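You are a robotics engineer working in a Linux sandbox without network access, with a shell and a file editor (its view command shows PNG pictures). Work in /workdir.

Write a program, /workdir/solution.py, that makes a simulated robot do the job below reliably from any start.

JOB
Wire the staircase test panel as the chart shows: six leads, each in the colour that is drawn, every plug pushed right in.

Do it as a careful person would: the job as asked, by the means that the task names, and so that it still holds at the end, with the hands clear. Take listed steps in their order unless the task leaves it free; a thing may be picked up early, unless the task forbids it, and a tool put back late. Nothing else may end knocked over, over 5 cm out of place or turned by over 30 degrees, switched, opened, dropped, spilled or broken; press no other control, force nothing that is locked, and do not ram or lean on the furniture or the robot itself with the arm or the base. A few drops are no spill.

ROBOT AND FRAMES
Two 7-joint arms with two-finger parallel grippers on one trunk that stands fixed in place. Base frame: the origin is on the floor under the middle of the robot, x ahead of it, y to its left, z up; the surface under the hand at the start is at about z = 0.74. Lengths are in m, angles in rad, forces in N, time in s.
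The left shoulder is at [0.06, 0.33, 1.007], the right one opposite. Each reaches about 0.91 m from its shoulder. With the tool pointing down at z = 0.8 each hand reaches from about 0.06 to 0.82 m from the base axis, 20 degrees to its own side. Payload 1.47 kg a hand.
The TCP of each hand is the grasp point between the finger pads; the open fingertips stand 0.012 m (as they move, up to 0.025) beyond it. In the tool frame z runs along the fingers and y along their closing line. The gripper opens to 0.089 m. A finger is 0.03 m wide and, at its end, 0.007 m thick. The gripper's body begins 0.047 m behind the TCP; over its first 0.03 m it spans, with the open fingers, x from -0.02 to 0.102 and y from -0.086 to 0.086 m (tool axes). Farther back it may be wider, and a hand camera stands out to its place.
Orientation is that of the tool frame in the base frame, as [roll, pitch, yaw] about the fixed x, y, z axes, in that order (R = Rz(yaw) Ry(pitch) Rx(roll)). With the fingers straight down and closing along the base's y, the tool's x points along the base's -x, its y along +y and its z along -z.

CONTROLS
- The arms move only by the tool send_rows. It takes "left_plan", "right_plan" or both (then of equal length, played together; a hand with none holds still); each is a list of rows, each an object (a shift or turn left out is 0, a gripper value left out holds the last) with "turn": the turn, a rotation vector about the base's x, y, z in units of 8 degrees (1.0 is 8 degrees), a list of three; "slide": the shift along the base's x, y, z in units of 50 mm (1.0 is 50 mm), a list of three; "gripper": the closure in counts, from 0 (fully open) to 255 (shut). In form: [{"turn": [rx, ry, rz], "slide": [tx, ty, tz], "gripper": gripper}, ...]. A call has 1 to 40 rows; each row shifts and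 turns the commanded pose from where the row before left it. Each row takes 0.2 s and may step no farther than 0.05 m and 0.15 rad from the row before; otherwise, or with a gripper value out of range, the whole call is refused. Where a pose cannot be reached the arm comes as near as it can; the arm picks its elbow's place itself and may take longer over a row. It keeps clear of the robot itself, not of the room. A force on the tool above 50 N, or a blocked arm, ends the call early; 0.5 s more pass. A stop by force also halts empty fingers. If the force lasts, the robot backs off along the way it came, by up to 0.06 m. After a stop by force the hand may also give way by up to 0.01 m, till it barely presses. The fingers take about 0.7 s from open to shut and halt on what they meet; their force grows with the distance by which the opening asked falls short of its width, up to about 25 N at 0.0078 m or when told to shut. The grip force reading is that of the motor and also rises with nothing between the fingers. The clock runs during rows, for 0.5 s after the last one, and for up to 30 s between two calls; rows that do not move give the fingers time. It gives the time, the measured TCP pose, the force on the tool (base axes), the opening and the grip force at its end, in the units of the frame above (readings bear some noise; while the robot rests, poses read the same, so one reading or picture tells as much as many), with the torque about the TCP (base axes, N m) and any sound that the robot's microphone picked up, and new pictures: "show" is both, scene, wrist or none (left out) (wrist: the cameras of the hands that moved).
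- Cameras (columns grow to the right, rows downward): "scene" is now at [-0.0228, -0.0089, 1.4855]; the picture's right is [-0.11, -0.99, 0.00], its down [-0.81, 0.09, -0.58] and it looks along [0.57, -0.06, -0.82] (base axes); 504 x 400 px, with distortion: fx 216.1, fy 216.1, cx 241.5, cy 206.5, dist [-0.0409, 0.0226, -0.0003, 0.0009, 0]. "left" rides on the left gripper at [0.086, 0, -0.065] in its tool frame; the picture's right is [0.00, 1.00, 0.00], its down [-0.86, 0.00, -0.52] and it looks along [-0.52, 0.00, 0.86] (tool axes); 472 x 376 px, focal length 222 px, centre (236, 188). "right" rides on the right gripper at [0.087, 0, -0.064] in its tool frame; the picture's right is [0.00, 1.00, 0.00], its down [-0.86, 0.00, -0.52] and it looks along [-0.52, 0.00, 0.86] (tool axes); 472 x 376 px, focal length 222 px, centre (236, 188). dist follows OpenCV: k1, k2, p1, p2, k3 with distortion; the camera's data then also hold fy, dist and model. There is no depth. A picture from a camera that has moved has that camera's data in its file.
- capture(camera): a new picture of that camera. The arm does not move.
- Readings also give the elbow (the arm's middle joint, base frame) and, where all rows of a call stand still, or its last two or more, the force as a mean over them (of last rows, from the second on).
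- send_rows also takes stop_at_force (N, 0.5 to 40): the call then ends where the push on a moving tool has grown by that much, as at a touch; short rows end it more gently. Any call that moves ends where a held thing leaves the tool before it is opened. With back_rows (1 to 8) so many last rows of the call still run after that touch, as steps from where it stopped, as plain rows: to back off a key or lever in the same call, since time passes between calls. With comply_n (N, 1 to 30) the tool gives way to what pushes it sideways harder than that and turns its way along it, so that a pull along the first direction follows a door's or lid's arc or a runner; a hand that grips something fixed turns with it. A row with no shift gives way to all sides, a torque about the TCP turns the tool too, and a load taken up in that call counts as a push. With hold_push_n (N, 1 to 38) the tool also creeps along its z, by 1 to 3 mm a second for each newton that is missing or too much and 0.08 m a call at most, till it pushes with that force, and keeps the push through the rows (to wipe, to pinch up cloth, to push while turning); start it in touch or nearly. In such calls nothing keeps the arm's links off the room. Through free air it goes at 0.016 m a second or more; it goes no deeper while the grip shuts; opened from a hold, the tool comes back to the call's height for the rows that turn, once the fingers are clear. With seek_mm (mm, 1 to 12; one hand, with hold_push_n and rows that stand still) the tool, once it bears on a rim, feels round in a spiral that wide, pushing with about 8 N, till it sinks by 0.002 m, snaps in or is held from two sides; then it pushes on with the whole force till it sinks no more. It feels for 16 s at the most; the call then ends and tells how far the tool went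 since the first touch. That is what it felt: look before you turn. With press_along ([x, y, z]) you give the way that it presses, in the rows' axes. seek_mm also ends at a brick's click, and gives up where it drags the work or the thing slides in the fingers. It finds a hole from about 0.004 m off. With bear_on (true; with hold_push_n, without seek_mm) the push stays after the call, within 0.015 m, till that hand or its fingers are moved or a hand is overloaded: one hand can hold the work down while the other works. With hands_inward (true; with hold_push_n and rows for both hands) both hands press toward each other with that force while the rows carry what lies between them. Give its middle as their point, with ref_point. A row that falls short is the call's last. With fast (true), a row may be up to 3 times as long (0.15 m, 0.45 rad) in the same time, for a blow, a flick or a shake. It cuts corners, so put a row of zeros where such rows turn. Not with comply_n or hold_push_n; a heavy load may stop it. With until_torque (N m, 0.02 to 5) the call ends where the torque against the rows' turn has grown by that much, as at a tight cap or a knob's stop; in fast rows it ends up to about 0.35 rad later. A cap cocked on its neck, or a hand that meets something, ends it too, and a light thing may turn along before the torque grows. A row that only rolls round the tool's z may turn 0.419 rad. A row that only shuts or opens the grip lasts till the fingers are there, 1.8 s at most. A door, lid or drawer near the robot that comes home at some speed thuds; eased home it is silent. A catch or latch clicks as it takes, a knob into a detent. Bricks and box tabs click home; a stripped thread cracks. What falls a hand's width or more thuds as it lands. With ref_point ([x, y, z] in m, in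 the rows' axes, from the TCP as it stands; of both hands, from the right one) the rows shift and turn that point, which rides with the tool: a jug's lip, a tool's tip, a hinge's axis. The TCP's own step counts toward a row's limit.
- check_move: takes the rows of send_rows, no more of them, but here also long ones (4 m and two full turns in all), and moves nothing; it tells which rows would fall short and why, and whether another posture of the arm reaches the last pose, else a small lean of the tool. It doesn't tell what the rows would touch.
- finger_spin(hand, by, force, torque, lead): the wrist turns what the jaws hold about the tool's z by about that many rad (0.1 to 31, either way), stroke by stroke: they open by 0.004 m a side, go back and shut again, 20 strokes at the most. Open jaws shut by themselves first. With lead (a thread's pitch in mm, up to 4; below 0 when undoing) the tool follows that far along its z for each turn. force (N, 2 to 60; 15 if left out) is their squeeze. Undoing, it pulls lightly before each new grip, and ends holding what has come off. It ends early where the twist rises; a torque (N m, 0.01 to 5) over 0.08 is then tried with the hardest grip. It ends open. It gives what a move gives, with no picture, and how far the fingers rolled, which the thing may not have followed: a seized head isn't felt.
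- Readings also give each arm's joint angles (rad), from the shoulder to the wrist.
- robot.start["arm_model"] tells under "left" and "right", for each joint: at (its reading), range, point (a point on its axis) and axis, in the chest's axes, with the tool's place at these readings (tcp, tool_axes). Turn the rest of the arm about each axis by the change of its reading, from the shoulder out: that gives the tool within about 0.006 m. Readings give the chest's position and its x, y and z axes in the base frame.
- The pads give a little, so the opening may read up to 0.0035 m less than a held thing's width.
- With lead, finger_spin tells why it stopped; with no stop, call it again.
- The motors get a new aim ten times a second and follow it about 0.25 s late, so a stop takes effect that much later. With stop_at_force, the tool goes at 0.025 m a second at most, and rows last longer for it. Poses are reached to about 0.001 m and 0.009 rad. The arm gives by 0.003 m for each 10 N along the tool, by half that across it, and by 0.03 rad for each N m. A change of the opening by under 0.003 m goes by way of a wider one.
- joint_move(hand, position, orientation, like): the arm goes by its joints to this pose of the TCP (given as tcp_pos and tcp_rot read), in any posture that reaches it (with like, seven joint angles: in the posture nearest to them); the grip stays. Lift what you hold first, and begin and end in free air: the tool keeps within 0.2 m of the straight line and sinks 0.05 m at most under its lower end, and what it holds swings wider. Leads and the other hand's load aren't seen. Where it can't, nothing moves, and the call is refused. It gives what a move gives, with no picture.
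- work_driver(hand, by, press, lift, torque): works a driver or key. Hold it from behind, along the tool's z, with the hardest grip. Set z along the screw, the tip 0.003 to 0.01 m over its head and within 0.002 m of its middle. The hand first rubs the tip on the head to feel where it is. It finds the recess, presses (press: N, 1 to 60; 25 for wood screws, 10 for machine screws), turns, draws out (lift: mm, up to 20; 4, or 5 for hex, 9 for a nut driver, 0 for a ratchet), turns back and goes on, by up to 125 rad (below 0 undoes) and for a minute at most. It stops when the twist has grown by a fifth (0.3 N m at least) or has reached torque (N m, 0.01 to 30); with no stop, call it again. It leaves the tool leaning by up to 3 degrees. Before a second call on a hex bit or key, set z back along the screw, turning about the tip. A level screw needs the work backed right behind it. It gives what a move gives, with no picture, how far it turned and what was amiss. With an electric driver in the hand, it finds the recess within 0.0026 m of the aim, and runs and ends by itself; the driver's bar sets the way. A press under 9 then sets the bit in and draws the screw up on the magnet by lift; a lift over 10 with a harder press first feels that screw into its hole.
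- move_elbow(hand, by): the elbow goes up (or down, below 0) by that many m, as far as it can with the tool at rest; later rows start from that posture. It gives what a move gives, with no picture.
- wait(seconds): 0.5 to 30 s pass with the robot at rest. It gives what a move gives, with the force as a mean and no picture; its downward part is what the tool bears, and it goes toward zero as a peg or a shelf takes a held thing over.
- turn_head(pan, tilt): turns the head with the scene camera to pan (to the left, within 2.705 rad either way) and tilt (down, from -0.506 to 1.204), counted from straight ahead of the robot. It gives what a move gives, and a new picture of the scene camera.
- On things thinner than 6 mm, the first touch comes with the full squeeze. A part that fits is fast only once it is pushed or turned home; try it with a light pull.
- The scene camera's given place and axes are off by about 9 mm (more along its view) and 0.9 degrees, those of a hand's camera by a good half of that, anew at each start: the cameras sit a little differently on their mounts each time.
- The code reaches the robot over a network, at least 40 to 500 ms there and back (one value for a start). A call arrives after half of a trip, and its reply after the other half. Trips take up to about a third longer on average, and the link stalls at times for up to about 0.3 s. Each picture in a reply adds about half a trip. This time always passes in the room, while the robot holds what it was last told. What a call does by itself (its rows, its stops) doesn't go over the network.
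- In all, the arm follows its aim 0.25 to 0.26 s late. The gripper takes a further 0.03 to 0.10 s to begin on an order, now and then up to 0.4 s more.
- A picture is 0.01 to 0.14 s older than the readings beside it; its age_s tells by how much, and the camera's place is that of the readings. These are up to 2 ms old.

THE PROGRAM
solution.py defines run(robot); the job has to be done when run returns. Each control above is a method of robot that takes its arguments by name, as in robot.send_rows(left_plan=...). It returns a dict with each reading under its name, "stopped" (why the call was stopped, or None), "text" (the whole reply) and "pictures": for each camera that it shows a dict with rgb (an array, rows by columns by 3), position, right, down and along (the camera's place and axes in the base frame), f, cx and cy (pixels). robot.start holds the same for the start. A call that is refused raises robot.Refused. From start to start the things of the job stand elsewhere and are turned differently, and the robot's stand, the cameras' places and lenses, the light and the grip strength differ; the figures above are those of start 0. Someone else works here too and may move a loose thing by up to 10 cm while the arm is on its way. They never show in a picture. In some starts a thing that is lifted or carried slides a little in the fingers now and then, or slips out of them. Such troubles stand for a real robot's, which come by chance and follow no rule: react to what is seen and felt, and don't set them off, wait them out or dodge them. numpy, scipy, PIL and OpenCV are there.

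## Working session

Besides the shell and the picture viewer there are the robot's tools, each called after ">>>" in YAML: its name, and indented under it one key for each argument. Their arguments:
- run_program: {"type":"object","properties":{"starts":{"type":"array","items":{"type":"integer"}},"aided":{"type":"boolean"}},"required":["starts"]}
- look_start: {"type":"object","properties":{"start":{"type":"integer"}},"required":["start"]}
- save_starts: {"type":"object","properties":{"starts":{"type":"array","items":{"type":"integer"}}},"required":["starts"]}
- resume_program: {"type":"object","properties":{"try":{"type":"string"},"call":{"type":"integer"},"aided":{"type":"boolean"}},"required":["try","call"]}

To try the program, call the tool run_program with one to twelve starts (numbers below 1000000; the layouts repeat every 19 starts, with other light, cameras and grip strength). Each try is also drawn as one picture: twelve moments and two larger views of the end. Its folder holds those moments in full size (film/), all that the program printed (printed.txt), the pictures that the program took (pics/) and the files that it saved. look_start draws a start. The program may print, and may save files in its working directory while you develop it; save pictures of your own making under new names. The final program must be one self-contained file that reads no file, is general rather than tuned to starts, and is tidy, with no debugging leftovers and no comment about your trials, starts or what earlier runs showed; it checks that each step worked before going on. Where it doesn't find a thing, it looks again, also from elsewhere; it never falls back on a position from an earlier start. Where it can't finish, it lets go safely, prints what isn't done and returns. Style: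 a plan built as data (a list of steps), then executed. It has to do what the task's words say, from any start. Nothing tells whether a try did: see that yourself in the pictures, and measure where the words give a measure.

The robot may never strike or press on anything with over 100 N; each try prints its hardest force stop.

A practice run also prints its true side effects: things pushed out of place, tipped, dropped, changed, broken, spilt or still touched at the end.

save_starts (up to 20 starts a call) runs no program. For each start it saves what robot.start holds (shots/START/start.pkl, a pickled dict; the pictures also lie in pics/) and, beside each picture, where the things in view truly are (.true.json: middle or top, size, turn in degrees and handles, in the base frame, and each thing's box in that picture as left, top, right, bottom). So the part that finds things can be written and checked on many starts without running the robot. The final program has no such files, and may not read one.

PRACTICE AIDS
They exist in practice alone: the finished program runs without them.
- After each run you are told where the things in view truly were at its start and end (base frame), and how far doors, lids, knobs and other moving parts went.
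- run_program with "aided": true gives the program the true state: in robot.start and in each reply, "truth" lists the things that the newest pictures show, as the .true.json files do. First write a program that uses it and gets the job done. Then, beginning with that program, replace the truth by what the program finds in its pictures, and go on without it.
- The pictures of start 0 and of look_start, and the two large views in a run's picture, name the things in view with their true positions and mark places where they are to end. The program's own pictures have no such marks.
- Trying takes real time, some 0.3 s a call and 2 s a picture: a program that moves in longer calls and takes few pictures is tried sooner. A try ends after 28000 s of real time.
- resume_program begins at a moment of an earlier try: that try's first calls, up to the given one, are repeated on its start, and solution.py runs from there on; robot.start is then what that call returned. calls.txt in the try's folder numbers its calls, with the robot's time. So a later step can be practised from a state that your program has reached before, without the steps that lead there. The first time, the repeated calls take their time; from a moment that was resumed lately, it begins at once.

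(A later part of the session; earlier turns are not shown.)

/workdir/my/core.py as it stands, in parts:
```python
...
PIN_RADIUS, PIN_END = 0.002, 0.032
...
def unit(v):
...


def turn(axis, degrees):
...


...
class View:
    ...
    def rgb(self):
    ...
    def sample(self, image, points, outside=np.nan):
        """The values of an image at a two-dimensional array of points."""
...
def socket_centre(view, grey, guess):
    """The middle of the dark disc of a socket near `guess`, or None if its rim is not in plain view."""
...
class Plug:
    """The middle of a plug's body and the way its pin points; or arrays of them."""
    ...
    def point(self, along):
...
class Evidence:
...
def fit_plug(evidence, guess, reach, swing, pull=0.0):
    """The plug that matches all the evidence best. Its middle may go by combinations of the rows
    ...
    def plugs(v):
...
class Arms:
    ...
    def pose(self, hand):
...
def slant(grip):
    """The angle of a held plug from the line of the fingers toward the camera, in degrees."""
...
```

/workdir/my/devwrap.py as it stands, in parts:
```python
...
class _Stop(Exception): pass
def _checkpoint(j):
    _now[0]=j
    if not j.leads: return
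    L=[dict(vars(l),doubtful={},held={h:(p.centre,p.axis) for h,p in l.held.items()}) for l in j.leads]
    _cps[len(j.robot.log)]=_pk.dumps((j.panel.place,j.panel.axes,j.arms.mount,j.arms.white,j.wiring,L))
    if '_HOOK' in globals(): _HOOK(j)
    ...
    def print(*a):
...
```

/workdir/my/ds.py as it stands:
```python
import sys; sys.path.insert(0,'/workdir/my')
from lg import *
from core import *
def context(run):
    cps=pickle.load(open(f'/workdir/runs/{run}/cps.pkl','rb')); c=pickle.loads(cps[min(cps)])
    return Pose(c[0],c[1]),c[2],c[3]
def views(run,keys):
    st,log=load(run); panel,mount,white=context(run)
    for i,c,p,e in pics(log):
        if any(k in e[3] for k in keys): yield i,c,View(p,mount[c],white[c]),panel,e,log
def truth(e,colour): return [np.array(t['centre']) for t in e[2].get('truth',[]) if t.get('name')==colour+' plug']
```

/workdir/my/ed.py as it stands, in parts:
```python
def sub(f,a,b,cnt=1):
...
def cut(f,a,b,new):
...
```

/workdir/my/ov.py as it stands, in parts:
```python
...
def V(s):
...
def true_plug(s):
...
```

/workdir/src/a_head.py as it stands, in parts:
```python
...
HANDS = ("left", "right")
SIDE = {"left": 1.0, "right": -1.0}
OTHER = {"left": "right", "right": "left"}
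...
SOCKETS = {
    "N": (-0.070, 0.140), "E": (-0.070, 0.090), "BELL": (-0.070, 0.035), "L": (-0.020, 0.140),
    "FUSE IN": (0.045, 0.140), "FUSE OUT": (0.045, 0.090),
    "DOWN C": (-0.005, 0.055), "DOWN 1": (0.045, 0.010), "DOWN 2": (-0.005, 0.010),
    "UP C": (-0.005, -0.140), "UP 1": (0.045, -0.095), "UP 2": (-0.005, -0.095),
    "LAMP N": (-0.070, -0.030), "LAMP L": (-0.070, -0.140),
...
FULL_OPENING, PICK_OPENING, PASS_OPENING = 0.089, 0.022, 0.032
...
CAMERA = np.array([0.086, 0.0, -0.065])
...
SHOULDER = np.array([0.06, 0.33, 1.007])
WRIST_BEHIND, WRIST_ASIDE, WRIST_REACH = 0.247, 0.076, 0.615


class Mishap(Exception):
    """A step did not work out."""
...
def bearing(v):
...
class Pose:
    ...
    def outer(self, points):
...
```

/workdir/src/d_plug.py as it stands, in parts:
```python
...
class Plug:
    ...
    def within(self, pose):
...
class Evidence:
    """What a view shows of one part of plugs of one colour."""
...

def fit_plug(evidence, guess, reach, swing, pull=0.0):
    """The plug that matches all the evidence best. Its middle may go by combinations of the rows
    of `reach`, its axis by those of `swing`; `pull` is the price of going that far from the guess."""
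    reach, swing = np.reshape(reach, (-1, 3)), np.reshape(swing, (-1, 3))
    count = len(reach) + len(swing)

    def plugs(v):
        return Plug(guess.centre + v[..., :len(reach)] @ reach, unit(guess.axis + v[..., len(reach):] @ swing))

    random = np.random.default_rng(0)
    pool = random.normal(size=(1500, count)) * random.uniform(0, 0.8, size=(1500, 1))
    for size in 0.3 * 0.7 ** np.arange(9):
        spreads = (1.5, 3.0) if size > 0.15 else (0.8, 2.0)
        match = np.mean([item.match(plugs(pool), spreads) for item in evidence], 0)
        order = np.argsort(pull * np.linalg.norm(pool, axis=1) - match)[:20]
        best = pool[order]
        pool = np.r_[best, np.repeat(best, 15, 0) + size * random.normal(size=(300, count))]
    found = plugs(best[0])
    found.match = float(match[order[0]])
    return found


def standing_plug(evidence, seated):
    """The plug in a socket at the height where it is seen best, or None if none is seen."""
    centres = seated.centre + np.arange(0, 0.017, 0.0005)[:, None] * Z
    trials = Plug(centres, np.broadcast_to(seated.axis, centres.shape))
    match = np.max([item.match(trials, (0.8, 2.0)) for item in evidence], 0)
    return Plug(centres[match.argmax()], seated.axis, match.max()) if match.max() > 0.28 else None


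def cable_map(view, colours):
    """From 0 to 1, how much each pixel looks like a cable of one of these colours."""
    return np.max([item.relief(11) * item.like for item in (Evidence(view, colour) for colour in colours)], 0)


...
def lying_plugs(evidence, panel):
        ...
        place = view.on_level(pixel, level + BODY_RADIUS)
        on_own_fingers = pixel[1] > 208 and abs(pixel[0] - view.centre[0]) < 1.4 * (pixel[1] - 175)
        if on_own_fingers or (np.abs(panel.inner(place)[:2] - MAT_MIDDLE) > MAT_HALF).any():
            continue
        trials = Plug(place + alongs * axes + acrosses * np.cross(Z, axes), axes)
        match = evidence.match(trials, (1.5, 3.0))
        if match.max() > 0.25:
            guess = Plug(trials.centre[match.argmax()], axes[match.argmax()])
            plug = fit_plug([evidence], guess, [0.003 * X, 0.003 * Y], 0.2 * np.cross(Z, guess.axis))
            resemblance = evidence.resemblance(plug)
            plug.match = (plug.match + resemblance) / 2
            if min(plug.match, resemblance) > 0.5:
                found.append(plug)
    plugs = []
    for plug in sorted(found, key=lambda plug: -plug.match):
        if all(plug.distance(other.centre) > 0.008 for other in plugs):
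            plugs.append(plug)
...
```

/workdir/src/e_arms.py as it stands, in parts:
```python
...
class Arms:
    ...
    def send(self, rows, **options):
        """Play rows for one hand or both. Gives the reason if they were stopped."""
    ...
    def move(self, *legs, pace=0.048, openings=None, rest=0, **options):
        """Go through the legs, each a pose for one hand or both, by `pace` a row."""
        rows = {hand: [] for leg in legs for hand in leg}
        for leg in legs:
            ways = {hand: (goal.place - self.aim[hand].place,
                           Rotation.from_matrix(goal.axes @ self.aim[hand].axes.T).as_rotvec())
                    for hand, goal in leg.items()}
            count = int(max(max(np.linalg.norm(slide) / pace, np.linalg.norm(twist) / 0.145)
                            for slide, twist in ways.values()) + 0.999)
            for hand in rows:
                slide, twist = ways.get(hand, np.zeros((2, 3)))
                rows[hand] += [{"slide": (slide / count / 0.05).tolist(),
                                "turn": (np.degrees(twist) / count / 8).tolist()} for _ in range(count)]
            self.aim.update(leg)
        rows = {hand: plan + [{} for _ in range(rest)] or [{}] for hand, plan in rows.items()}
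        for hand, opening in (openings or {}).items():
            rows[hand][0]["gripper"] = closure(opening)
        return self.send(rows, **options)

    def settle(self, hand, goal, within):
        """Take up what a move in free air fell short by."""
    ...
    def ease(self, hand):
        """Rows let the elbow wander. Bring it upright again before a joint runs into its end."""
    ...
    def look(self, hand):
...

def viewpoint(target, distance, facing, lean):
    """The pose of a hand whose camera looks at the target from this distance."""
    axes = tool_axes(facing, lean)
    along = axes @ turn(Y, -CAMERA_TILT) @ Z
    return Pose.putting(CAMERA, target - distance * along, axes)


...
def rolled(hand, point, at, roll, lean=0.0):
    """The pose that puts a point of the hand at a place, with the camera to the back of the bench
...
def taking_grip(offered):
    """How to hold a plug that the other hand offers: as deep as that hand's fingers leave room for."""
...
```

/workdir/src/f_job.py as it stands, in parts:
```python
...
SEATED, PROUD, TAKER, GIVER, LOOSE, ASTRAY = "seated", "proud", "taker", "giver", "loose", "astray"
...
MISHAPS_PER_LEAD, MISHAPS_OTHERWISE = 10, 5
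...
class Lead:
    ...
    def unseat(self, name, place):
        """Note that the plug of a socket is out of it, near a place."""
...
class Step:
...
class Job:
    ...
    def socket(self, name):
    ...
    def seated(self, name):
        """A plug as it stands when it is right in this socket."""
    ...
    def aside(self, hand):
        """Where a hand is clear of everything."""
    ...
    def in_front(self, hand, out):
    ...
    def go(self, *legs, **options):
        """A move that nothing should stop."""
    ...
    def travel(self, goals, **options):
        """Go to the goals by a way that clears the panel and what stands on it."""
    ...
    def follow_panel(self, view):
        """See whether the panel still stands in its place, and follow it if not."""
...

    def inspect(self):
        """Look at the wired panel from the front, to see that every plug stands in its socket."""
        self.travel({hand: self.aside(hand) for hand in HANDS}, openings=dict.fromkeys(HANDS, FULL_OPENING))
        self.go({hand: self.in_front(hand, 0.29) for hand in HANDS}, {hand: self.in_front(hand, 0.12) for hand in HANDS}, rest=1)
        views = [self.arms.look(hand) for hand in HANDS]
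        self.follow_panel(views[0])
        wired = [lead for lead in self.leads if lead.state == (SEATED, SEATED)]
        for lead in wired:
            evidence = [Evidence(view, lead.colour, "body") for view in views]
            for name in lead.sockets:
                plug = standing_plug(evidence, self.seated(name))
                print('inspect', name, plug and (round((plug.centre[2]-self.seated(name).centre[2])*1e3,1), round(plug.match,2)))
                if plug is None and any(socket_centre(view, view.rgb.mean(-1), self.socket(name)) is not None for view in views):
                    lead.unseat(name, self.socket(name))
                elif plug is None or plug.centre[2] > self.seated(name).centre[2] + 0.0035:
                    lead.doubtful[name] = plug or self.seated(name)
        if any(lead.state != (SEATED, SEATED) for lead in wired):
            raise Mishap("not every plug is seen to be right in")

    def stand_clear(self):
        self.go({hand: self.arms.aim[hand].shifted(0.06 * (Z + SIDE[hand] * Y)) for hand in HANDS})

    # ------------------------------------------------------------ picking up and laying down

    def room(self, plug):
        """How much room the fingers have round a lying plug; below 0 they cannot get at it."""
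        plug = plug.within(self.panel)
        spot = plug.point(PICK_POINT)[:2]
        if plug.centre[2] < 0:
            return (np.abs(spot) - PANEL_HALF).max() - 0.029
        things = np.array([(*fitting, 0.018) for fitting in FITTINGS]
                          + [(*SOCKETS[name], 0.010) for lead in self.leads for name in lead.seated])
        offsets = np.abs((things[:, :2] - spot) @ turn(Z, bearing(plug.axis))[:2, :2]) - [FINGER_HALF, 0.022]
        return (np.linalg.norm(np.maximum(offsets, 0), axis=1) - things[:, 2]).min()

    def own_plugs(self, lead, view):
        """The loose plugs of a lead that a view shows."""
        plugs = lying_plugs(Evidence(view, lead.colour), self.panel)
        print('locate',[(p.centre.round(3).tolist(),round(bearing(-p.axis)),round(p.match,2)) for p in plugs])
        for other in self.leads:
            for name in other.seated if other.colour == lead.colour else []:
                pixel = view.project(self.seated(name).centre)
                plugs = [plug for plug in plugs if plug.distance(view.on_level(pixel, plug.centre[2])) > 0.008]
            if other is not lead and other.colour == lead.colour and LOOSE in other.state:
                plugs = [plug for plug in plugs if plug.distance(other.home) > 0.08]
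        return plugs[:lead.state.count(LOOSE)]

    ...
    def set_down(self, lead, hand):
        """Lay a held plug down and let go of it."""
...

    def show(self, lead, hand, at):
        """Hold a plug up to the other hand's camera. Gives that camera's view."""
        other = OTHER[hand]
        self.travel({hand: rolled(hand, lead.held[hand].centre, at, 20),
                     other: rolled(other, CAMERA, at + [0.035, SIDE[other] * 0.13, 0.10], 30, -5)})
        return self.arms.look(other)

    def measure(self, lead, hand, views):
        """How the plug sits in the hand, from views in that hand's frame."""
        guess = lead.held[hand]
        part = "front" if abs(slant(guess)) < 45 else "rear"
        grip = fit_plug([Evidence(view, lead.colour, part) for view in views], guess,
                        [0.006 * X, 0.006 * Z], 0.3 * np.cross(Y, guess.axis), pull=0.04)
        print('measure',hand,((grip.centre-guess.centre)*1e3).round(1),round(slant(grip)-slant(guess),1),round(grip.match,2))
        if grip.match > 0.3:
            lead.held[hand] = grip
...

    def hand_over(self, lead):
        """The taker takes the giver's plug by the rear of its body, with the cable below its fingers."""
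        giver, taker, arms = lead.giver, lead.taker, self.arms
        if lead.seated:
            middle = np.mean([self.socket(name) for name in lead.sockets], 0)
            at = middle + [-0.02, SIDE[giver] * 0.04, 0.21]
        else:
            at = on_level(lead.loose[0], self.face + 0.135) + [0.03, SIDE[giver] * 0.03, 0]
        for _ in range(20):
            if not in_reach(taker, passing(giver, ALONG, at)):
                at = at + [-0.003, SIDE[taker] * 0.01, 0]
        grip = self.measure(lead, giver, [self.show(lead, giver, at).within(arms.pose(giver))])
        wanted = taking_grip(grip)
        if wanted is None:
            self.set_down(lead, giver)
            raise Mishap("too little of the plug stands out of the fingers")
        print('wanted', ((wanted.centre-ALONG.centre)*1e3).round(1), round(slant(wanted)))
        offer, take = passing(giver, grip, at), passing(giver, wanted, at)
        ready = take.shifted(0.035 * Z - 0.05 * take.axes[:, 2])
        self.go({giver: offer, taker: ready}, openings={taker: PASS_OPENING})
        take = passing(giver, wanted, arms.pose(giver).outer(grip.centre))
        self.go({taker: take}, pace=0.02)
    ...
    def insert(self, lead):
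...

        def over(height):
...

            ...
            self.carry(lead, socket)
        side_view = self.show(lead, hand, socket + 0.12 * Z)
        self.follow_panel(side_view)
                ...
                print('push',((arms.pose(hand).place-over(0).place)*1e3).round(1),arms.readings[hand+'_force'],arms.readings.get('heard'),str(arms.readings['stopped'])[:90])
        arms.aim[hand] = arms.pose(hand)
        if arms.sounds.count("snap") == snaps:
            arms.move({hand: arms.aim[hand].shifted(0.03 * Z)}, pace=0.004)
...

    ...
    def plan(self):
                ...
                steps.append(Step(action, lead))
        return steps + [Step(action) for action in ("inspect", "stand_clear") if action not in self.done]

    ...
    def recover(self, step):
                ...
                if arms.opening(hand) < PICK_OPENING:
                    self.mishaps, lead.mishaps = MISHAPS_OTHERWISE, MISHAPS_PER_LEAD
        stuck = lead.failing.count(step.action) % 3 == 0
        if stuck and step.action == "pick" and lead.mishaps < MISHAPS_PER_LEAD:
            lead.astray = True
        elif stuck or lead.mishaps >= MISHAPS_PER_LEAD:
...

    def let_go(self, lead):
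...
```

View /workdir/my/m.png

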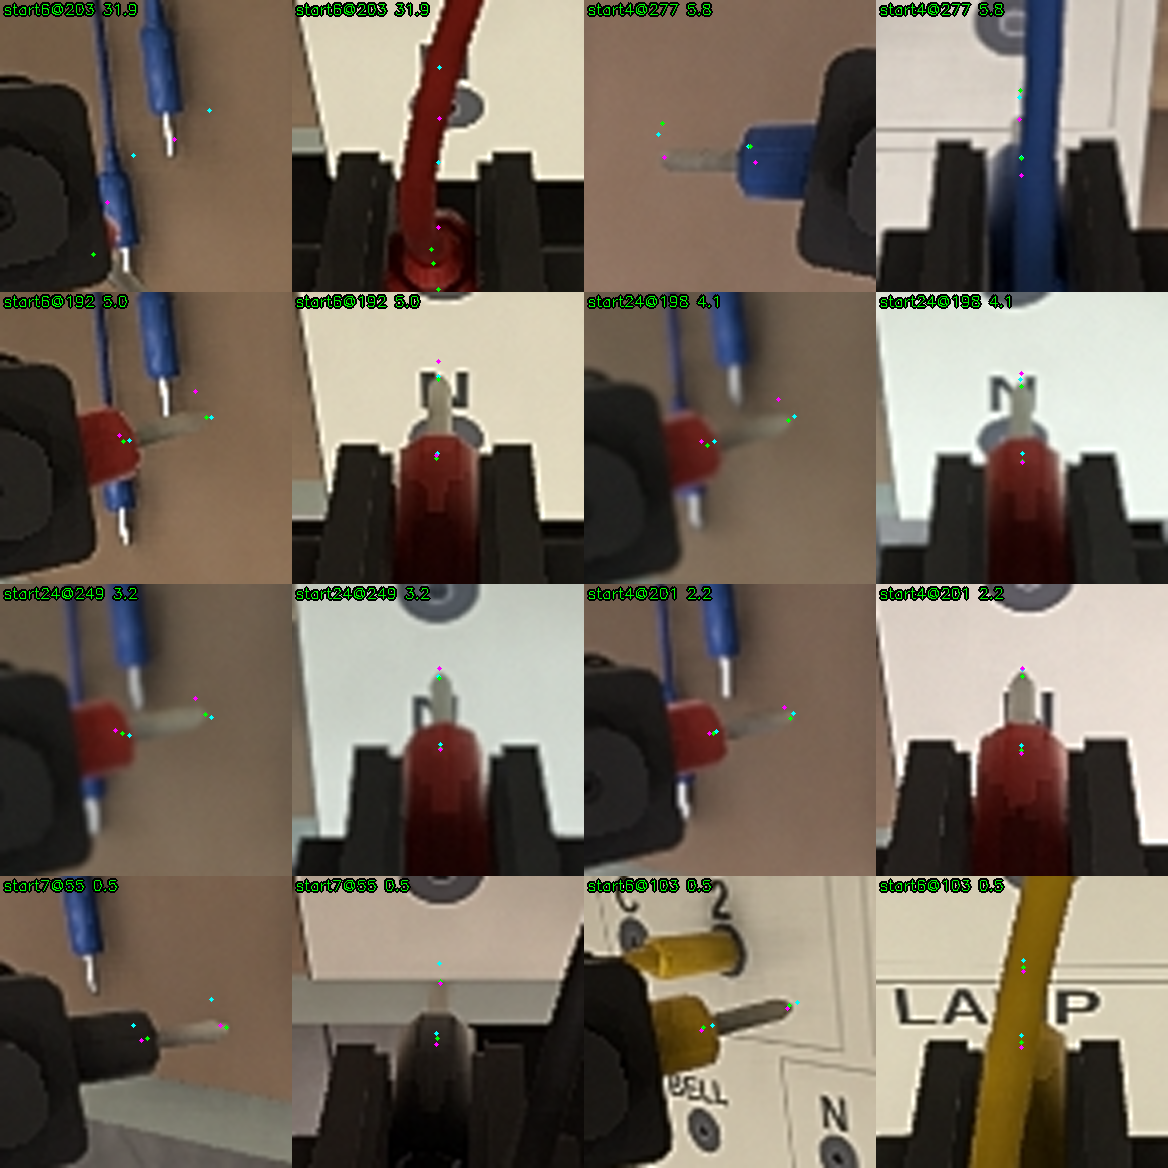

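```bash
cd /workdir/my && export OMP_NUM_THREADS=1 OPENBLAS_NUM_THREADS=1 && cat > t17.py <<'E'
from ov import *
import core,sys
P=dict(mode=0)
ST=np.arange(0.018,0.0305,0.002)
class Ev(Evidence):
    def __init__(s,*a):
        super().__init__(*a); s.share=P.get('share',0.3)
        if P['mode']: s.pin_share=0
    def match(self,plugs,spreads):
        body=super().match(plugs,spreads)
        if not P['mode']: return body
        view=self.view; centre, axis = plugs.centre[:, None], plugs.axis[:, None]
        ray = centre - view.pose.place
        pixel = np.linalg.norm(ray, axis=-1, keepdims=True) / view.focal[0]
        across = unit(np.cross(ray, axis))
        pin = centre + ST[:, None] * axis
        beside = np.array([view.sample(self.shade, pin + side * (PIN_RADIUS + 1.3 * pixel) * across, 0.0) for side in (-1, 1)])
        on = np.array([view.sample(self.shade, pin + side * 0.5 * PIN_RADIUS * across, 0.0) for side in (-1, 0, 1)])
        contrast = np.abs(on - beside[:, None]).max(-1).mean(1).min(0)
        rough = np.abs(on - on.mean(2, keepdims=True)).max(-1).mean((0, 2))[:,None]
        pm = (contrast/(contrast+P['k']*rough+P['eps'])).mean(1)
        pm = pm**P.get('pw',1)
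        return (1-self.share)*body+self.share*pm
D=[(s,true_plug(s)) for s in S if s['act']=='insert']
D=[(s,t) for s,t in D if t is not None and abs(slant(t)-slant(Plug(*s['guess'])))<40]
def fit(s,g): return fit_plug([Ev(v,s['colour'],'front') for v in V(s)],g,[0.006*X,0.006*Z],0.3*np.cross(Y,g.axis),pull=P.get('pull',0.04))
def bench(**k):
    P.clear(); P.update(k); rng=np.random.default_rng(1); out=[]
    for pert in (0,1):
        E=[]
        for s,t in D:
            g=Plug(*s['guess'])
            if pert:
                ax=turn(Y,rng.uniform(-15,15))@g.axis; g=Plug(g.point(-0.007)+0.007*ax+rng.uniform(-.002,.002,3)*[1,0,1],ax)
            f=fit(s,g); E.append([*((f.point(PIN_END)-t.point(PIN_END))*1e3)[::2],f.match,s['call']])
        E=np.array(E); w=np.argsort(-abs(E[:,0]))[:5]
        out.append(f"x {np.percentile(E[:,0],[10,50,90]).round(1)} z {np.percentile(E[:,1],[0,50,100]).round(1)} m {np.percentile(E[:,2],[0,10,50]).round(2)} worst {[(int(E[i,3]),float(E[i,0].round(1))) for i in w]}")
    print(k,*out,sep='\n  ',flush=True)
if __name__=='__main__':
    bench(mode=0)
    bench(mode=1,k=1,eps=0.05)
    bench(mode=1,k=2,eps=0.05,share=0.4)
    bench(mode=1,k=1,eps=0.05,share=0.4,pw=2)
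    bench(mode=1,k=1,eps=0.1,share=0.5,pw=1)
E
timeout 550 python t17.py
```

```text
{'mode': 0}
  x [-0.7  0.2  1.5] z [-1.8 -0.7 -0.2] m [0.36 0.47 0.53] worst [(277, -5.8), (192, 5.0), (198, 4.1), (249, 3.2), (201, 2.2)]
  x [-0.8  0.3  1.5] z [-1.8 -0.8 -0.2] m [0.36 0.47 0.53] worst [(277, -5.8), (192, 4.9), (198, 4.1), (249, 3.2), (87, -1.6)]
{'mode': 1, 'k': 1, 'eps': 0.05}
  x [-0.8  0.   0.9] z [-1.7 -0.7 -0.2] m [0.41 0.46 0.51] worst [(277, -6.0), (87, -2.3), (113, 2.1), (45, 2.0), (241, -1.7)]
  x [-0.9 -0.   0.9] z [-1.7 -0.7 -0.2] m [0.41 0.46 0.51] worst [(277, -6.2), (249, 3.5), (87, -2.3), (113, 2.2), (241, -1.7)]
{'mode': 1, 'k': 2, 'eps': 0.05, 'share': 0.4}
  x [-0.7  0.1  1.6] z [-1.6 -0.6 -0.1] m [0.39 0.41 0.46] worst [(277, -6.3), (249, 3.7), (198, 3.3), (192, 2.6), (87, -2.4)]
  x [-0.9  0.1  2.1] z [-1.6 -0.6 -0.1] m [0.39 0.41 0.46] worst [(277, -6.3), (249, 3.6), (193, 3.5), (198, 3.4), (192, 2.6)]
{'mode': 1, 'k': 1, 'eps': 0.05, 'share': 0.4, 'pw': 2}
  x [-0.7  0.2  1.7] z [-1.7 -0.6 -0.1] m [0.33 0.36 0.42] worst [(277, -6.3), (249, 3.5), (198, 3.4), (192, 2.7), (87, -2.6)]
  x [-0.9  0.2  2. ] z [-1.7 -0.6 -0.1] m [0.33 0.36 0.41] worst [(277, -6.1), (249, 3.7), (198, 3.4), (192, 2.6), (87, -2.5)]
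{'mode': 1, 'k': 1, 'eps': 0.1, 'share': 0.5, 'pw': 1}
  x [-0.8  0.1  1.5] z [-1.7 -0.6  0.1] m [0.39 0.43 0.49] worst [(277, -6.2), (249, 3.6), (198, 3.4), (192, 2.7), (87, -2.4)]
  x [-0.9  0.2  1.8] z [-1.7 -0.6 -0. ] m [0.39 0.43 0.49] worst [(277, -6.2), (249, 3.7), (198, 3.5), (192, 2.6), (87, -2.4)]
```

```bash
cd /workdir/my && export OMP_NUM_THREADS=1 OPENBLAS_NUM_THREADS=1 && cat > t18.py <<'E'
import t17
from t17 import *
def fit(s,g):
    vs=V(s); ev=[Ev(v,s['colour'],'front') for v in vs]
    if P['own']=='body':
        ev[1].share=0; ev[1].pin_share=0
    if P['own']=='none': ev=ev[:1]
    return fit_plug(ev,g,[0.006*X,0.006*Z],0.3*np.cross(Y,g.axis),pull=P.get('pull',0.04))
t17.fit=fit
bench(mode=0,own='none')
bench(mode=0,own='body')
bench(mode=1,k=1,eps=0.05,own='none')
bench(mode=1,k=1,eps=0.05,own='body')
bench(mode=1,k=2,eps=0.05,share=0.4,own='none')
bench(mode=1,k=2,eps=0.05,share=0.4,own='body')
bench(mode=1,k=2,eps=0.03,share=0.5,own='none',pw=2)
E
timeout 550 python t18.py
```

```text
{'mode': 0, 'own': 'none'}
  x [-0.8 -0.3  0.4] z [-1.7 -0.7 -0.1] m [0.47 0.55 0.66] worst [(277, -6.0), (87, -2.6), (341, -1.4), (113, 1.4), (280, -1.3)]
  x [-0.9 -0.3  0.4] z [-1.7 -0.7 -0.1] m [0.47 0.55 0.66] worst [(277, -6.2), (87, -2.6), (341, -1.4), (113, 1.3), (280, -1.2)]
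{'mode': 0, 'own': 'body'}
  x [-0.8 -0.1  0.7] z [-1.7 -0.8 -0.2] m [0.33 0.42 0.5 ] worst [(277, -6.0), (87, -2.5), (192, 1.7), (113, 1.4), (280, -1.3)]
  x [-1.2 -0.2  0.5] z [-1.7 -0.8 -0.2] m [0.33 0.42 0.5 ] worst [(277, -6.0), (87, -2.8), (176, -2.4), (241, -1.7), (45, -1.6)]
{'mode': 1, 'k': 1, 'eps': 0.05, 'own': 'none'}
  x [-1.1 -0.3  0.4] z [-1.7 -0.6 -0.1] m [0.5  0.57 0.65] worst [(277, -6.4), (87, -2.6), (45, 1.9), (280, -1.6), (113, 1.4)]
  x [-1.  -0.1  0.4] z [-1.7 -0.6 -0.1] m [0.5  0.57 0.65] worst [(277, -6.3), (87, -2.7), (45, 2.0), (280, -1.7), (241, -1.7)]
{'mode': 1, 'k': 1, 'eps': 0.05, 'own': 'body'}
  x [-0.8 -0.2  0.4] z [-1.6 -0.7 -0.2] m [0.33 0.42 0.5 ] worst [(277, -6.0), (87, -2.5), (113, 1.7), (241, -1.6), (280, -1.6)]
  x [-0.9 -0.1  0.5] z [-1.6 -0.7 -0.2] m [0.34 0.42 0.5 ] worst [(277, -6.0), (87, -2.7), (113, 1.7), (241, -1.7), (280, -1.6)]
{'mode': 1, 'k': 2, 'eps': 0.05, 'share': 0.4, 'own': 'none'}
  x [-1.  -0.2  0.5] z [-1.6 -0.6 -0.1] m [0.44 0.51 0.61] worst [(277, -6.4), (87, -2.6), (45, 1.9), (280, -1.6), (113, 1.5)]
  x [-1.  -0.1  0.7] z [-1.7 -0.5 -0.1] m [0.44 0.51 0.61] worst [(277, -6.4), (198, 3.3), (249, 3.1), (87, -2.6), (45, 2.1)]
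{'mode': 1, 'k': 2, 'eps': 0.05, 'share': 0.4, 'own': 'body'}
  x [-0.8 -0.1  0.5] z [-1.5 -0.6 -0.2] m [0.31 0.4  0.47] worst [(277, -6.4), (87, -2.6), (241, -1.7), (113, 1.6), (280, -1.5)]
  x [-0.8 -0.1  0.6] z [-1.6 -0.6 -0.2] m [0.31 0.4  0.47] worst [(277, -6.4), (249, 3.0), (87, -2.5), (113, 1.8), (241, -1.7)]
{'mode': 1, 'k': 2, 'eps': 0.03, 'share': 0.5, 'own': 'none', 'pw': 2}
  x [-0.9 -0.1  0.7] z [-1.4 -0.4  0. ] m [0.32 0.38 0.49] worst [(277, -6.3), (87, -2.7), (45, 2.1), (201, 1.5), (280, -1.5)]
  x [-0.9 -0.1  0.9] z [-1.5 -0.4  0.4] m [0.32 0.38 0.49] worst [(277, -6.5), (198, 3.3), (249, 2.9), (87, -2.7), (45, 2.0)]
```

```bash
cd /workdir && for r in 012_start7 016_start4 016_start24 016_start6; do echo == $r; grep ' push ' runs/$r/out.txt | sed 's/  */ /g' | cut -c1-150; done | awk '{ if ($0 ~ /snap/ && $0 !~ /==/) {n++; if (n%6) next}; print}'
```

```text
== 012_start7
[150] push [ 0.3 0.2 -16.1] [-1.7, -0.1, 1.4] snap stopped in row 12 (right hand): it sank and bears again, or is held from two sides; the co
[282] push [ 0.8 0.4 -15.8] [0.0, 0.2, 0.0] snap stopped in row 12 (right hand): it sank and bears again, or is held from two sides; the co
== 016_start4
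[157] push [ 0.3 0.6 -16.2] [0.4, 0.1, -0.3] snap stopped in row 12 (right hand): it sank and bears again, or is held from two sides; the co
[205] push [ 0.3 -0.7 -11.1] [-2.7, 1.1, 2.3] None stopped in row 12 (left hand): it sank and bears again, or is held from two sides; the com
[296] push [ 0.1 0.6 -16.3] [-0.1, -0.2, 1.1] snap stopped in row 12 (right hand): it sank and bears again, or is held from two sides; the co
== 016_start24
[154] push [ 0.4 0.2 -15.6] [-0.1, 0.0, 0.0] snap stopped in row 12 (right hand): it sank and bears again, or is held from two sides; the co
[201] push [-6.2 2.7 -4.6] [-1.2, -3.4, 8.1] None None
[202] push [ 4. 3.7 -24. ] [-0.2, 2.4, 26.5] None None
[212] push [ 3.9 4.7 -23.9] [-4.7, 2.5, 8.2] None None
[213] push [ 4.2 4.4 -24. ] [-1.2, -0.6, 27.2] None None
[223] push [ 2.7 5.8 -24. ] [-9.0, 4.4, 11.8] None None
[224] push [ 2.9 5.8 -24.2] [-2.7, 0.7, 28.2] None None
[251] push [ 1.7 -0.8 -9.6] [-0.8, 0.6, 1.6] None stopped in row 12 (left hand): it sank and bears again, or is held from two sides; the com
[280] push [ 0.7 -0.7 -11.8] [-0.1, 0.4, 1.6] None stopped in row 12 (left hand): it sank and bears again, or is held from two sides; the com
[296] push [ 1.1 -1.3 -11. ] [1.0, -0.1, -0.2] None stopped in row 12 (left hand): it sank and bears again, or is held from two sides; the com
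[343] push [ 1.1 -0. -16.1] [-0.8, 0.0, 1.1] snap stopped in row 12 (right hand): it sank and bears again, or is held from two sides; the co
== 016_start6
[150] push [ 0.9 0.5 -15.4] [0.0, 0.7, -0.2] snap stopped in row 12 (right hand): it sank and bears again, or is held from two sides; the co
[194] push [-3.5 -4.4 -4.3] [3.3, -1.6, 5.8] None None
[195] push [ 7.5 -3.8 -24.5] [1.2, 1.4, 26.0] None None
[205] push [ 4.3 5.3 -15.9] [-5.0, 1.5, 7.7] None None
[206] push [ 4.7 5.2 -16. ] [-2.3, 0.5, 26.5] None None
[216] push [ 3.5 5.3 -16.3] [-3.5, 0.6, 7.3] None None
[217] push [ 3.7 5.2 -16.5] [-4.5, 1.4, 28.5] None None
[244] push [ 1.1 -0.8 -11.5] [-1.4, 0.4, 0.9] None stopped in row 12 (left hand): it sank and bears again, or is held from two sides; the com
[328] push [ 0.5 0.5 -15.9] [0.2, -0.1, 0.5] snap stopped in row 12 (right hand): it sank and bears again, or is held from two sides; the co
```

```bash
cd /workdir && cat my/t12.py; grep inspect runs/016_start*/out.txt runs/012_start7/out.txt | cut -d: -f2 | sed 's/np.float[0-9]*//g; s/inspect//' | tr '\n' ' ' | cut -c1-3500; echo; cat my/mock.py | head -80
```

```text
from ds import *
for run in sys.argv[1:]:
  V=[(v,panel) for i,c,v,panel,e,log in views(run,('inspect',))][-2:]; panel=V[0][1]
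  W=[('red','L','FUSE IN'),('red','FUSE OUT','DOWN C'),('yellow','DOWN 1','UP 1'),('yellow','DOWN 2','UP 2'),('blue','UP C','LAMP L'),('black','N','LAMP N'),('black','E','BELL'),('red','E','BELL'),('yellow','BELL','LAMP N')]
  for blur in (0,1.2):
    for col,*names in W:
      ev=[]
      for v,_ in V:
        w=copy.copy(v)
        if blur: w.picture=dict(v.picture,rgb=cv2.GaussianBlur(v.picture['rgb'],(0,0),blur))
        ev.append(Evidence(w,col))
      for n in names:
        s=panel.outer([*SOCKETS[n],0.016]); hs=np.arange(-0.006,0.02,0.0005)
        o=[]
        for e in ev:
            e.pin_share=0
            m=e.match(Plug(s+hs[:,None]*Z,np.tile(-Z,(len(hs),1))),(0.8,2.0))
            o.append(f'{hs[m.argmax()]*1e3:5.1f} {m.max():.2f} {m[12]:.2f}')
        print(f'{col[:3]} {n:8}',' / '.join(o),end='  ||  ')
      print()
[345] STEP  None 733 [349]  UP 1 ((0.0), (0.71)) [349]  DOWN 1 ((1.0), (0.5)) [349]  DOWN 2 ((0.5), (0.6)) [349]  UP 2 ((0.0), (0.68)) [349]  FUSE OUT ((0.0), (0.58)) [349]  DOWN C ((0.5), (0.56)) [349]  FUSE IN ((0.0), (0.64)) [349]  L ((0.0), (0.47)) [349]  N ((0.0), (0.77)) [349]  LAMP N ((0.0), (0.84)) [349]  UP C ((0.0), (0.8)) [349]  LAMP L ((1.0), (0.47)) [298] STEP  None 592 [302]  UP 1 ((1.0), (0.74)) [302]  DOWN 1 ((0.0), (0.6)) [302]  DOWN 2 ((0.5), (0.67)) [302]  UP 2 ((0.0), (0.79)) [302]  FUSE OUT ((0.0), (0.68)) [302]  DOWN C ((0.0), (0.65)) [302]  FUSE IN ((0.0), (0.81)) [302]  L ((0.0), (0.63)) [302]  N ((0.0), (0.69)) [302]  LAMP N ((0.0), (0.81)) [302]  UP C ((0.5), (0.61)) [302]  LAMP L ((0.5), (0.54)) [330] STEP  None 682 [334]  UP 1 ((6.0), (0.66)) [334]  DOWN 1 ((0.0), (0.7)) [334]  DOWN 2 ((0.0), (0.7)) [334]  UP 2 ((0.0), (0.77)) [334]  FUSE OUT ((0.0), (0.62)) [334]  DOWN C ((0.0), (0.72)) [334]  FUSE IN ((0.0), (0.73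)) [334]  L ((0.0), (0.59)) [334]  N ((0.0), (0.62)) [334]  LAMP N ((0.0), (0.74)) [334]  UP C ((0.0), (0.84)) [334]  LAMP L ((1.5), (0.58)) [334] MISHAP  not every plug is seen to be right in [395] STEP  None 783 [396] MISHAP  the left hand fell short of its goal [396] STEP  None 784 [397] MISHAP  the left hand fell short of its goal [397] STEP  None 785 [398] MISHAP  the left hand fell short of its goal [398] STEP  None 786 [399] MISHAP  the left hand fell short of its goal [284] STEP  None 651 

import sys,pickle,numpy as np,traceback
sys.path.insert(0,'/workdir/my')
import core as C
from core import *
from kin import Kin
FAST=__name__!='__main__'
class Fake:
    class Refused(Exception): pass
    def __init__(s,shift):
        s.start=pickle.load(open('/workdir/shots/0/start.pkl','rb')); s.t=0; s.n=0; s.pics=0
        s.P={h:Pose(np.array(s.start[h+'_tcp_pos']),Rotation.from_euler('xyz',s.start[h+'_tcp_rot']).as_matrix()) for h in HANDS}
        s.w={h:0.089 for h in HANDS}; s.worst={}; s.times={}; s.near={}
        s.K={h:Kin(s.start,h) for h in HANDS}; s.q={h:np.array(s.start[h+'_joint angles']) for h in HANDS}; s.Q={h:[] for h in HANDS}; s.jm=0; s.gap=[]; s.me=0; s.swing=[]
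    def where(s): return '/'.join([x.name for x in traceback.extract_stack() if x.filename.endswith('core.py') and x.name not in('run','execute','go','move','send','travel','work','do')])
    def send_rows(s,left_plan=None,right_plan=None,**k):
        s.n+=1; pl={h:p for h,p in zip(HANDS,(left_plan,right_plan)) if p is not None}
        n=len(next(iter(pl.values()))); assert 1<=n<=40 and all(len(p)==n for p in pl.values()); w=s.where(); t0=s.t
        for i in range(n):
            dt=0.2
            for h,p in pl.items():
                r=p[i]; d=np.array(r.get('slide',[0,0,0]))*0.05; a=np.radians(np.array(r.get('turn',[0,0,0]))*8)
                assert np.linalg.norm(d)<=0.05 and np.linalg.norm(a)<=0.15
                s.P[h]=Pose(s.P[h].place+d,Rotation.from_rotvec(a).as_matrix()@s.P[h].axes)
                s.q[h],e=s.K[h].ik(s.P[h].place,s.P[h].axes,s.q[h]); s.Q[h].append((w,s.q[h],e,s.swivel(h)[0],s.n))
                if 'gripper' in r: s.w[h]=max(0.012,0.089*(1-r['gripper']/255))
                if 'stop_at_force' in k: dt=max(dt,np.linalg.norm(d)/0.025)
                sh=s.P[h].inner(SHOULDER*[1,SIDE[h],1]); x=np.hypot(sh[2]+0.247,np.hypot(*sh[:2])-0.076)
                s.worst[w]=max(s.worst.get(w,0),x)
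            s.t+=dt
            s.gap.append((s.arms_gap(),w))
            if FAST: continue
            a,b=(s.P[h].outer(hull(s.w[h])) for h in HANDS)
            s.near[w]=min(s.near.get(w,1),np.linalg.norm(a[:,None]-b,axis=-1).min())
        s.t+=0.7; s.times[w]=s.times.get(w,0)+s.t-t0
        return s.reply(k)
    def swivel(s,h):
        p,R,P,A=s.K[h].fk(s.q[h]); S=SHOULDER*[1,SIDE[h],1]; W=p-0.247*R[:,2]; E=P[3]
        u=unit(W-S); up=unit(Z-u*u[2]); sd=np.cross(up,u)
        return -SIDE[h]*np.degrees(np.arctan2((E-S)@sd,(E-S)@up)),E
    def joint_move(s,hand,position,orientation,like):
        s.jm+=1; s.t+=3; s.P[hand]=Pose(np.array(position),Rotation.from_euler('xyz',orientation).as_matrix())
        q=np.array(like,float)
        for _ in range(8): q,e=s.K[hand].ik(s.P[hand].place,s.P[hand].axes,q+0.3*(np.array(like)-q))
        s.swing.append(round(max(np.linalg.norm(s.K[hand].fk(s.q[hand]+t*(q-s.q[hand]))[0]-s.P[hand].place) for t in(.25,.5,.75))*1e3)); s.q[hand]=q; return s.reply({})
    def move_elbow(s,hand,by):
        h=hand; K=s.K[h]; z=s.swivel(h)[1][2]+by; s.me+=1; s.t+=1.5
        for _ in range(100):
            z0=s.swivel(h)[1][2]
            if (z-z0)*by<=0: break
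            q=s.q[h]; pp,RR,P,A=K.fk(q); n=np.linalg.svd(np.r_[np.cross(A,pp-P).T,A.T])[2][-1]
            s.q[h]=q+0.01*n; d=s.swivel(h)[1][2]-z0
            s.q[h],_=K.ik(s.P[h].place,s.P[h].axes,q+0.03*n*np.sign(d*by))
        return s.reply({})
    def arms_gap(s):
        L=[]
        for h in HANDS:
            P=s.K[h].fk(s.q[h])[2]; t=np.linspace(0,1,8)[:,None]; S=SHOULDER*[1,SIDE[h],1]
            L.append(np.r_[S+t*(P[3]-S),P[3]+t*(P[5]-P[3])])
        return np.linalg.norm(L[0][:,None]-L[1],axis=-1).min()
    def reply(s,k):
        o={'stopped':None,'time_s':s.t,'chest position':s.start['chest position'],'chest axes':s.start['chest axes']}
        if 'hold_push_n' in k: o['heard']='snap'
        for h in HANDS: o.update({h+'_tcp_pos':s.P[h].place,h+'_tcp_rot':Rotation.from_matrix(s.P[h].axes).as_euler('xyz'),h+'_grip_width':s.w[h],h+'_force':[0,0,0],h+'_joint angles':s.q[h].tolist(),h+'_elbow':s.swivel(h)[1].tolist()})
        return o
    def capture(s,camera): s.pics+=1; s.t+=0.4; return {'pictures':{camera:s.start['pictures'][camera]}}
def box(x,y,z,n=3): return np.array(np.meshgrid(*[np.linspace(*v,n) for v in(x,y,z)])).reshape(3,-1).T
def hull(w): return np.r_[box((-.015,.015),(-w/2-.008,w/2+.008),(-.01,.024)),box((-.015,.015),(-w/2-.04,w/2+.04),(-.047,-.033)),box((-.025,.025),(-.06,.06),(-.14,-.05),4),box((.065,.102),(-.025,.025),(-.09,-.047)),box((-.07,-.03),(-.025,.025),(-.15,-.08)),box((-.045,.045),(-.045,.045),(-.3,-.14),4)]
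def setup(shift):
    sh=np.array([*shift,0]); panel=Pose(np.array([0.4673,-0.1052,0.7915])+sh,np.eye(3))
    r=Fake(shift)
    PL={'red':[(.393,.264),(.448,.23),(.394,-.376),(.449,-.41)],'blue':[(.393,.198),(.448,.164)],'yellow':[(.393,.132),(.448,.098),(.394,-.44),(.449,-.474)],'black':[(.394,-.31),(.449,-.344)]}
    PL={c:[Plug(np.array([*p,.758])+sh,-X,0.8) for p in v] for c,v in PL.items()}
    last=[None]; look=C.Arms.look
    def lk(a,h): last[0]=h; return C.View(a.robot.capture(camera=h)['pictures'][h])
    C.Arms.look=lk
    def lying(e,panel):
        cam=r.P[last[0]].outer(CAMERA)
        return [p for p in PL[e.colour] if np.linalg.norm((p.centre-cam)[:2])<0.2]
    class Ev:
        def __init__(s,v,c,part=None): s.colour=c
```

```bash
cd /workdir/my && export OMP_NUM_THREADS=1 OPENBLAS_NUM_THREADS=1 && cat > e1.py <<'E'
from ed import *
# 1: measure from the side view only
cut('f_job.py','    def show(self','    def hand_over','''    def show(self, lead, hand, at):
        """Hold a plug up to the other hand's camera and see how it sits in the fingers. Gives the
        view, and whether the plug was made out in it."""
        other, guess = OTHER[hand], lead.held[hand]
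        self.travel({hand: rolled(hand, guess.centre, at, 20),
                     other: rolled(other, CAMERA, at + [0.035, SIDE[other] * 0.13, 0.10], 30, -5)})
        view = self.arms.look(other)
        evidence = Evidence(view.within(self.arms.pose(hand)), lead.colour, "front" if hand == lead.taker else "rear")
        grip = fit_plug(evidence, guess, [0.006 * X, 0.006 * Z], 0.3 * np.cross(Y, guess.axis), pull=0.04)
        print('measure',hand,((grip.centre-guess.centre)*1e3).round(1),round(slant(grip)-slant(guess),1),round(grip.match,2))
        if grip.match > 0.33:
            lead.held[hand] = grip
        return view, lead.held[hand] is grip

''')
sub('f_job.py','''        grip = self.measure(lead, giver, [self.show(lead, giver, at).within(arms.pose(giver))])
        wanted = taking_grip(grip)
        if wanted is None:
            self.set_down(lead, giver)
            raise Mishap("too little of the plug stands out of the fingers")
''','''        _, seen = self.show(lead, giver, at)
        grip = lead.held[giver]
        wanted = taking_grip(grip)
        if wanted is None or (lead.failing and not seen):
            self.set_down(lead, giver)
            raise Mishap("the plug sits badly in the fingers")
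''')
cut('f_job.py','        side_view = self.show(','        arms.aim[hand] = arms.pose(hand)\n        if arms.sounds','''        view, seen = self.show(lead, hand, socket + 0.12 * Z)
        if lead.failing and not (seen and abs(slant(lead.held[hand])) < 25):
            self.let_go(lead)
            raise Mishap("the plug sits badly in the fingers")
        self.follow_panel(view)
        self.go({hand: over(0.03), lead.giver: self.beside(lead.giver, socket + SIDE[lead.giver] * 0.02 * Y, 0.15)},
                pace=0.03, rest=1)
        self.follow_panel(arms.look(hand))
        self.go({hand: over(0.006)}, pace=0.012)
        arms.settle(hand, over(0.006), 0.0012)
        snaps = arms.sounds.count("snap")
        arms.send({hand: [{}] * 12}, press_along=[0, 0, -1], hold_push_n=22, seek_mm=5)
        print('push',((arms.pose(hand).place-over(0).place)*1e3).round(1),arms.readings[hand+'_force'],arms.readings.get('heard'),str(arms.readings['stopped'])[:90])
        if arms.sounds.count("snap") == snaps and arms.pose(hand).place[2] < over(-0.007).place[2]:
            arms.send({hand: [{}] * 12}, press_along=[0, 0, -1], hold_push_n=28, comply_n=3)
            print('push',((arms.pose(hand).place-over(0).place)*1e3).round(1),arms.readings[hand+'_force'],arms.readings.get('heard'),str(arms.readings['stopped'])[:90])
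''')
sub('d_plug.py','''The plug that matches all the evidence best.''','''The plug that matches the evidence best.''')
sub('d_plug.py','''np.mean([item.match(plugs(pool), spreads) for item in evidence], 0)''','''evidence.match(plugs(pool), spreads)''')
sub('d_plug.py','fit_plug([evidence], guess','fit_plug(evidence, guess')
# 3
cut('d_plug.py','def standing_plug','def cable_map','''def standing_plug(evidence, seated):
    """The plug in a socket, as low as any of the evidence shows it; None if none is seen."""
    centres = seated.centre + np.arange(0, 0.017, 0.0005)[:, None] * Z
    matches = [item.match(Plug(centres, np.broadcast_to(seated.axis, centres.shape)), (0.8, 2.0)) for item in evidence]
    lowest = [np.argmax(match > 0.95 * match.max()) for match in matches if match.max() > 0.28]
    return Plug(centres[min(lowest)], seated.axis) if lowest else None


''')
cut('f_job.py','    def inspect(self','    # ------------------------------------------------------------ picking up','''    def stand_clear(self):
        self.travel({hand: self.aside(hand) for hand in HANDS}, openings=dict.fromkeys(HANDS, FULL_OPENING))

    def inspect(self):
        """Look at the wired panel from the front, to see that every plug still stands in its socket."""
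        apart, close = ({hand: self.in_front(hand, out) for hand in HANDS} for out in (0.29, 0.12))
        self.stand_clear()
        self.go(apart, close, rest=1)
        views = [self.arms.look(hand) for hand in HANDS]
        self.go(apart)
        self.stand_clear()
        self.follow_panel(views[0])
        wired = [lead for lead in self.leads if lead.state == (SEATED, SEATED)]
        for lead in wired:
            evidence = [Evidence(view, lead.colour, "body") for view in views]
            for name in lead.sockets:
                plug = standing_plug(evidence, self.seated(name))
                print('inspect', name, plug and round(float(plug.centre[2]-self.seated(name).centre[2])*1e3,1))
                if plug is None:
                    if any(socket_centre(view, view.rgb.mean(-1), self.socket(name)) is not None for view in views):
                        lead.unseat(name, self.socket(name))
                elif plug.centre[2] > self.seated(name).centre[2] + 0.003 and name not in lead.reseated:
                    lead.proud[name] = plug
        if any(lead.state != (SEATED, SEATED) for lead in wired):
            raise Mishap("not every plug is right in")

''')
s=open('/workdir/src/f_job.py').read().replace('doubtful','proud'); open('/workdir/src/f_job.py','w').write(s)
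sub('f_job.py','''    proud: dict = field(default_factory=dict)
''','''    proud: dict = field(default_factory=dict)
    reseated: set = field(default_factory=set)
''')
sub('f_job.py','''        self.proud.pop(name, None)
''','''        if self.proud.pop(name, None):
            self.reseated.add(name)
''')
sub('f_job.py','''steps + [Step(action) for action in ("inspect", "stand_clear") if action not in self.done]''','''steps + [Step("inspect")] * ("inspect" not in self.done)''')
# 4
sub('e_arms.py','''            ways = {hand: (goal.place - self.aim[hand].place,
                           Rotation.from_matrix(goal.axes @ self.aim[hand].axes.T).as_rotvec())
                    for hand, goal in leg.items()}''','''            ways = {hand: (goal.place - self.aim[hand].place, twist_between(hand, self.aim[hand].axes, goal.axes))
                    for hand, goal in leg.items()}''')
sub('e_arms.py','''def viewpoint(''','''def twist_between(hand, start, goal):
    """The turn of a hand from one set of axes to another, the way round that its wrist can go."""
    twist = Rotation.from_matrix(goal @ start.T).as_rotvec()
    before, after = ((SIDE[hand] * bearing(axes[:, 0]) - BARRED_FACING) % 360 for axes in (start, goal))
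    if abs(after - before) > 120 and SIDE[hand] * twist[2] * (after - before) < 0:
        return twist - 2 * np.pi * unit(twist)
    return twist


def viewpoint(''')
sub('a_head.py','''WRIST_REACH = 0.247, 0.076, 0.615
''','''WRIST_REACH = 0.247, 0.076, 0.615
BARRED_FACING = 142  # degrees to its own side, which the wrist cannot turn a camera through
''')
sub('f_job.py','''                    self.mishaps, lead.mishaps = MISHAPS_OTHERWISE, MISHAPS_PER_LEAD
''','''                    self.mishaps, lead.mishaps = MISHAPS_OTHERWISE, MISHAPS_PER_LEAD
            if arms.pose(hand).place[2] > self.face + 0.12:
                arms.ease(hand)
''')
E
python e1.py && sed -i 's/doubtful/proud/' devwrap.py && cd .. && sh my/build.sh && cd my && sed -n 80,140p mock.py; cat > t19.py <<'E'
from ds import *
W=[('red','L','FUSE IN'),('red','FUSE OUT','DOWN C'),('yellow','DOWN 1','UP 1'),('yellow','DOWN 2','UP 2'),('blue','UP C','LAMP L'),('black','N','LAMP N'),('black','E','BELL'),('red','E','BELL')]
for run in ('016_start4','016_start6','016_start24'):
  V=[(v,panel) for i,c,v,panel,e,log in views(run,('inspect',))][:2]; panel=V[0][1]
  for off in (0,0.005):
    o=[]
    for col,*names in W:
      ev=[Evidence(v,col,'body') for v,_ in V]
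      for n in names:
        s=Plug(panel.outer([*SOCKETS[n],0.016-off]),-Z); p=standing_plug(ev,s); o.append(p and round(float(p.centre[2]-s.centre[2])*1e3,1))
    print(run,off,o)
from ov import *
for s in S:
    if s['act']=='insert' and s['call'] in (203,210,214,221):
        g=Plug(*s['guess']); f=fit_plug(Evidence(V(s)[0],s['colour'],'front'),g,[0.006*X,0.006*Z],0.3*np.cross(Y,g.axis),pull=0.04); print(s['run'],s['call'],round(f.match,2),round(slant(f)))
E
timeout 300 python t19.py
```

```text
        def __init__(s,v,c,part=None): s.colour=c
    C.Evidence=Ev; C.lying_plugs=lying
    g=C.Arms.__dict__.get('_g',C.Arms.grip); C.Arms._g=g
    def grip(a,h,o):
        if o==0:
            for v in PL.values(): v[:]=[p for p in v if np.linalg.norm(r.P[h].outer(FINGERTIP*Z)-p.centre)>0.025]
        g(a,h,o)
    C.Arms.grip=grip
    C.fit_plug=lambda ev,guess,*a,**k: Plug(guess.centre,guess.axis,0.8)
    C.match_layout=lambda *a:(0.5,panel); C.socket_pixels=lambda *a:{i:0 for i in range(14)}
    C.calibrate=lambda *a:(panel,{h:np.zeros(6) for h in HANDS},0.07); C.socket_centre=lambda v,g,p:p
    C.read_chart=lambda *a:[('red','L','FUSE IN'),('red','FUSE OUT','DOWN C'),('yellow','DOWN 1','UP 1'),('yellow','DOWN 2','UP 2'),('blue','UP C','LAMP L'),('black','N','LAMP N')]
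    C._checkpoint=lambda j:0; C.Job.follow_panel=lambda *a:0
    return r,PL
if __name__=='__main__':
  for i,shift in enumerate([(0,0),(-.05,0),(.1,.05)]):
    r,_=setup(shift)
    C.print=lambda *a: print(*a) if (i==0 and isinstance(a[0],list) and 'lead' in str(a[0])) or 'MISHAP' in str(a[0]) or 'done' in str(a[0]) else 0
    C.run(r); print(shift,round(r.t),r.n,r.pics,{k:round(v,3) for k,v in r.worst.items() if v>0.616})
    if i==0: print({k:round(v) for k,v in r.times.items()})
    print({k:round(v*1e3) for k,v in r.near.items() if v<0.05})
    for h in HANDS:
        Q=np.array([x[1] for x in r.Q[h]]); sw=np.array([x[3] for x in r.Q[h]]); j=Q[:,5].argmin()
        print(' ',h,'resets',r.jm,'max|q|',np.abs(Q).max(0).round(1),'min j6',Q[j,5].round(2),r.Q[h][j][0],r.Q[h][j][4],'swivel',sw.min().round(),sw.max().round(),'short',{x[0] for x in r.Q[h] if x[2]>0.002})
        print('   ',[int(x) for x in sw[::len(sw)//30]], {w:round(min(x[1][5] for x in r.Q[h] if x[0]==w),2) for w in {x[0] for x in r.Q[h] if x[1][5]<0.5}})
016_start4 0 [0.0, 0.0, 0.0, 0.0, 0.0, 0.0, 0.0, 0.0, 0.0, 0.0, 0.0, 0.0, None, None, None, None]
016_start4 0.005 [0.5, 3.5, 3.5, 2.5, 3.5, 5.0, 3.0, 3.0, 4.0, 5.0, 0.0, 0.5, 0.0, 0.5, None, None]
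016_start6 0 [0.0, 0.0, 0.0, 0.0, 0.0, 0.5, 0.0, 0.0, 0.0, 0.0, 0.0, 0.0, None, None, None, None]
016_start6 0.005 [3.5, 1.5, 2.5, 2.0, 2.5, 0.0, 2.0, 2.0, 3.0, 2.0, 0.0, 0.0, 0.0, 0.0, None, None]
016_start24 0 [0.0, 0.0, 0.0, 0.0, 0.0, 0.0, 0.0, 0.0, 0.0, 0.0, 0.0, 0.0, None, None, None, None]
016_start24 0.005 [1.0, 2.5, 3.5, 4.5, 4.0, 3.5, 3.5, 2.5, 3.5, 5.0, 0.0, 0.5, 0.5, 0.5, None, None]
016_start6 203 0.2 28
016_start6 214 0.22 36
016_start24 210 0.21 33
016_start24 221 0.21 38
```

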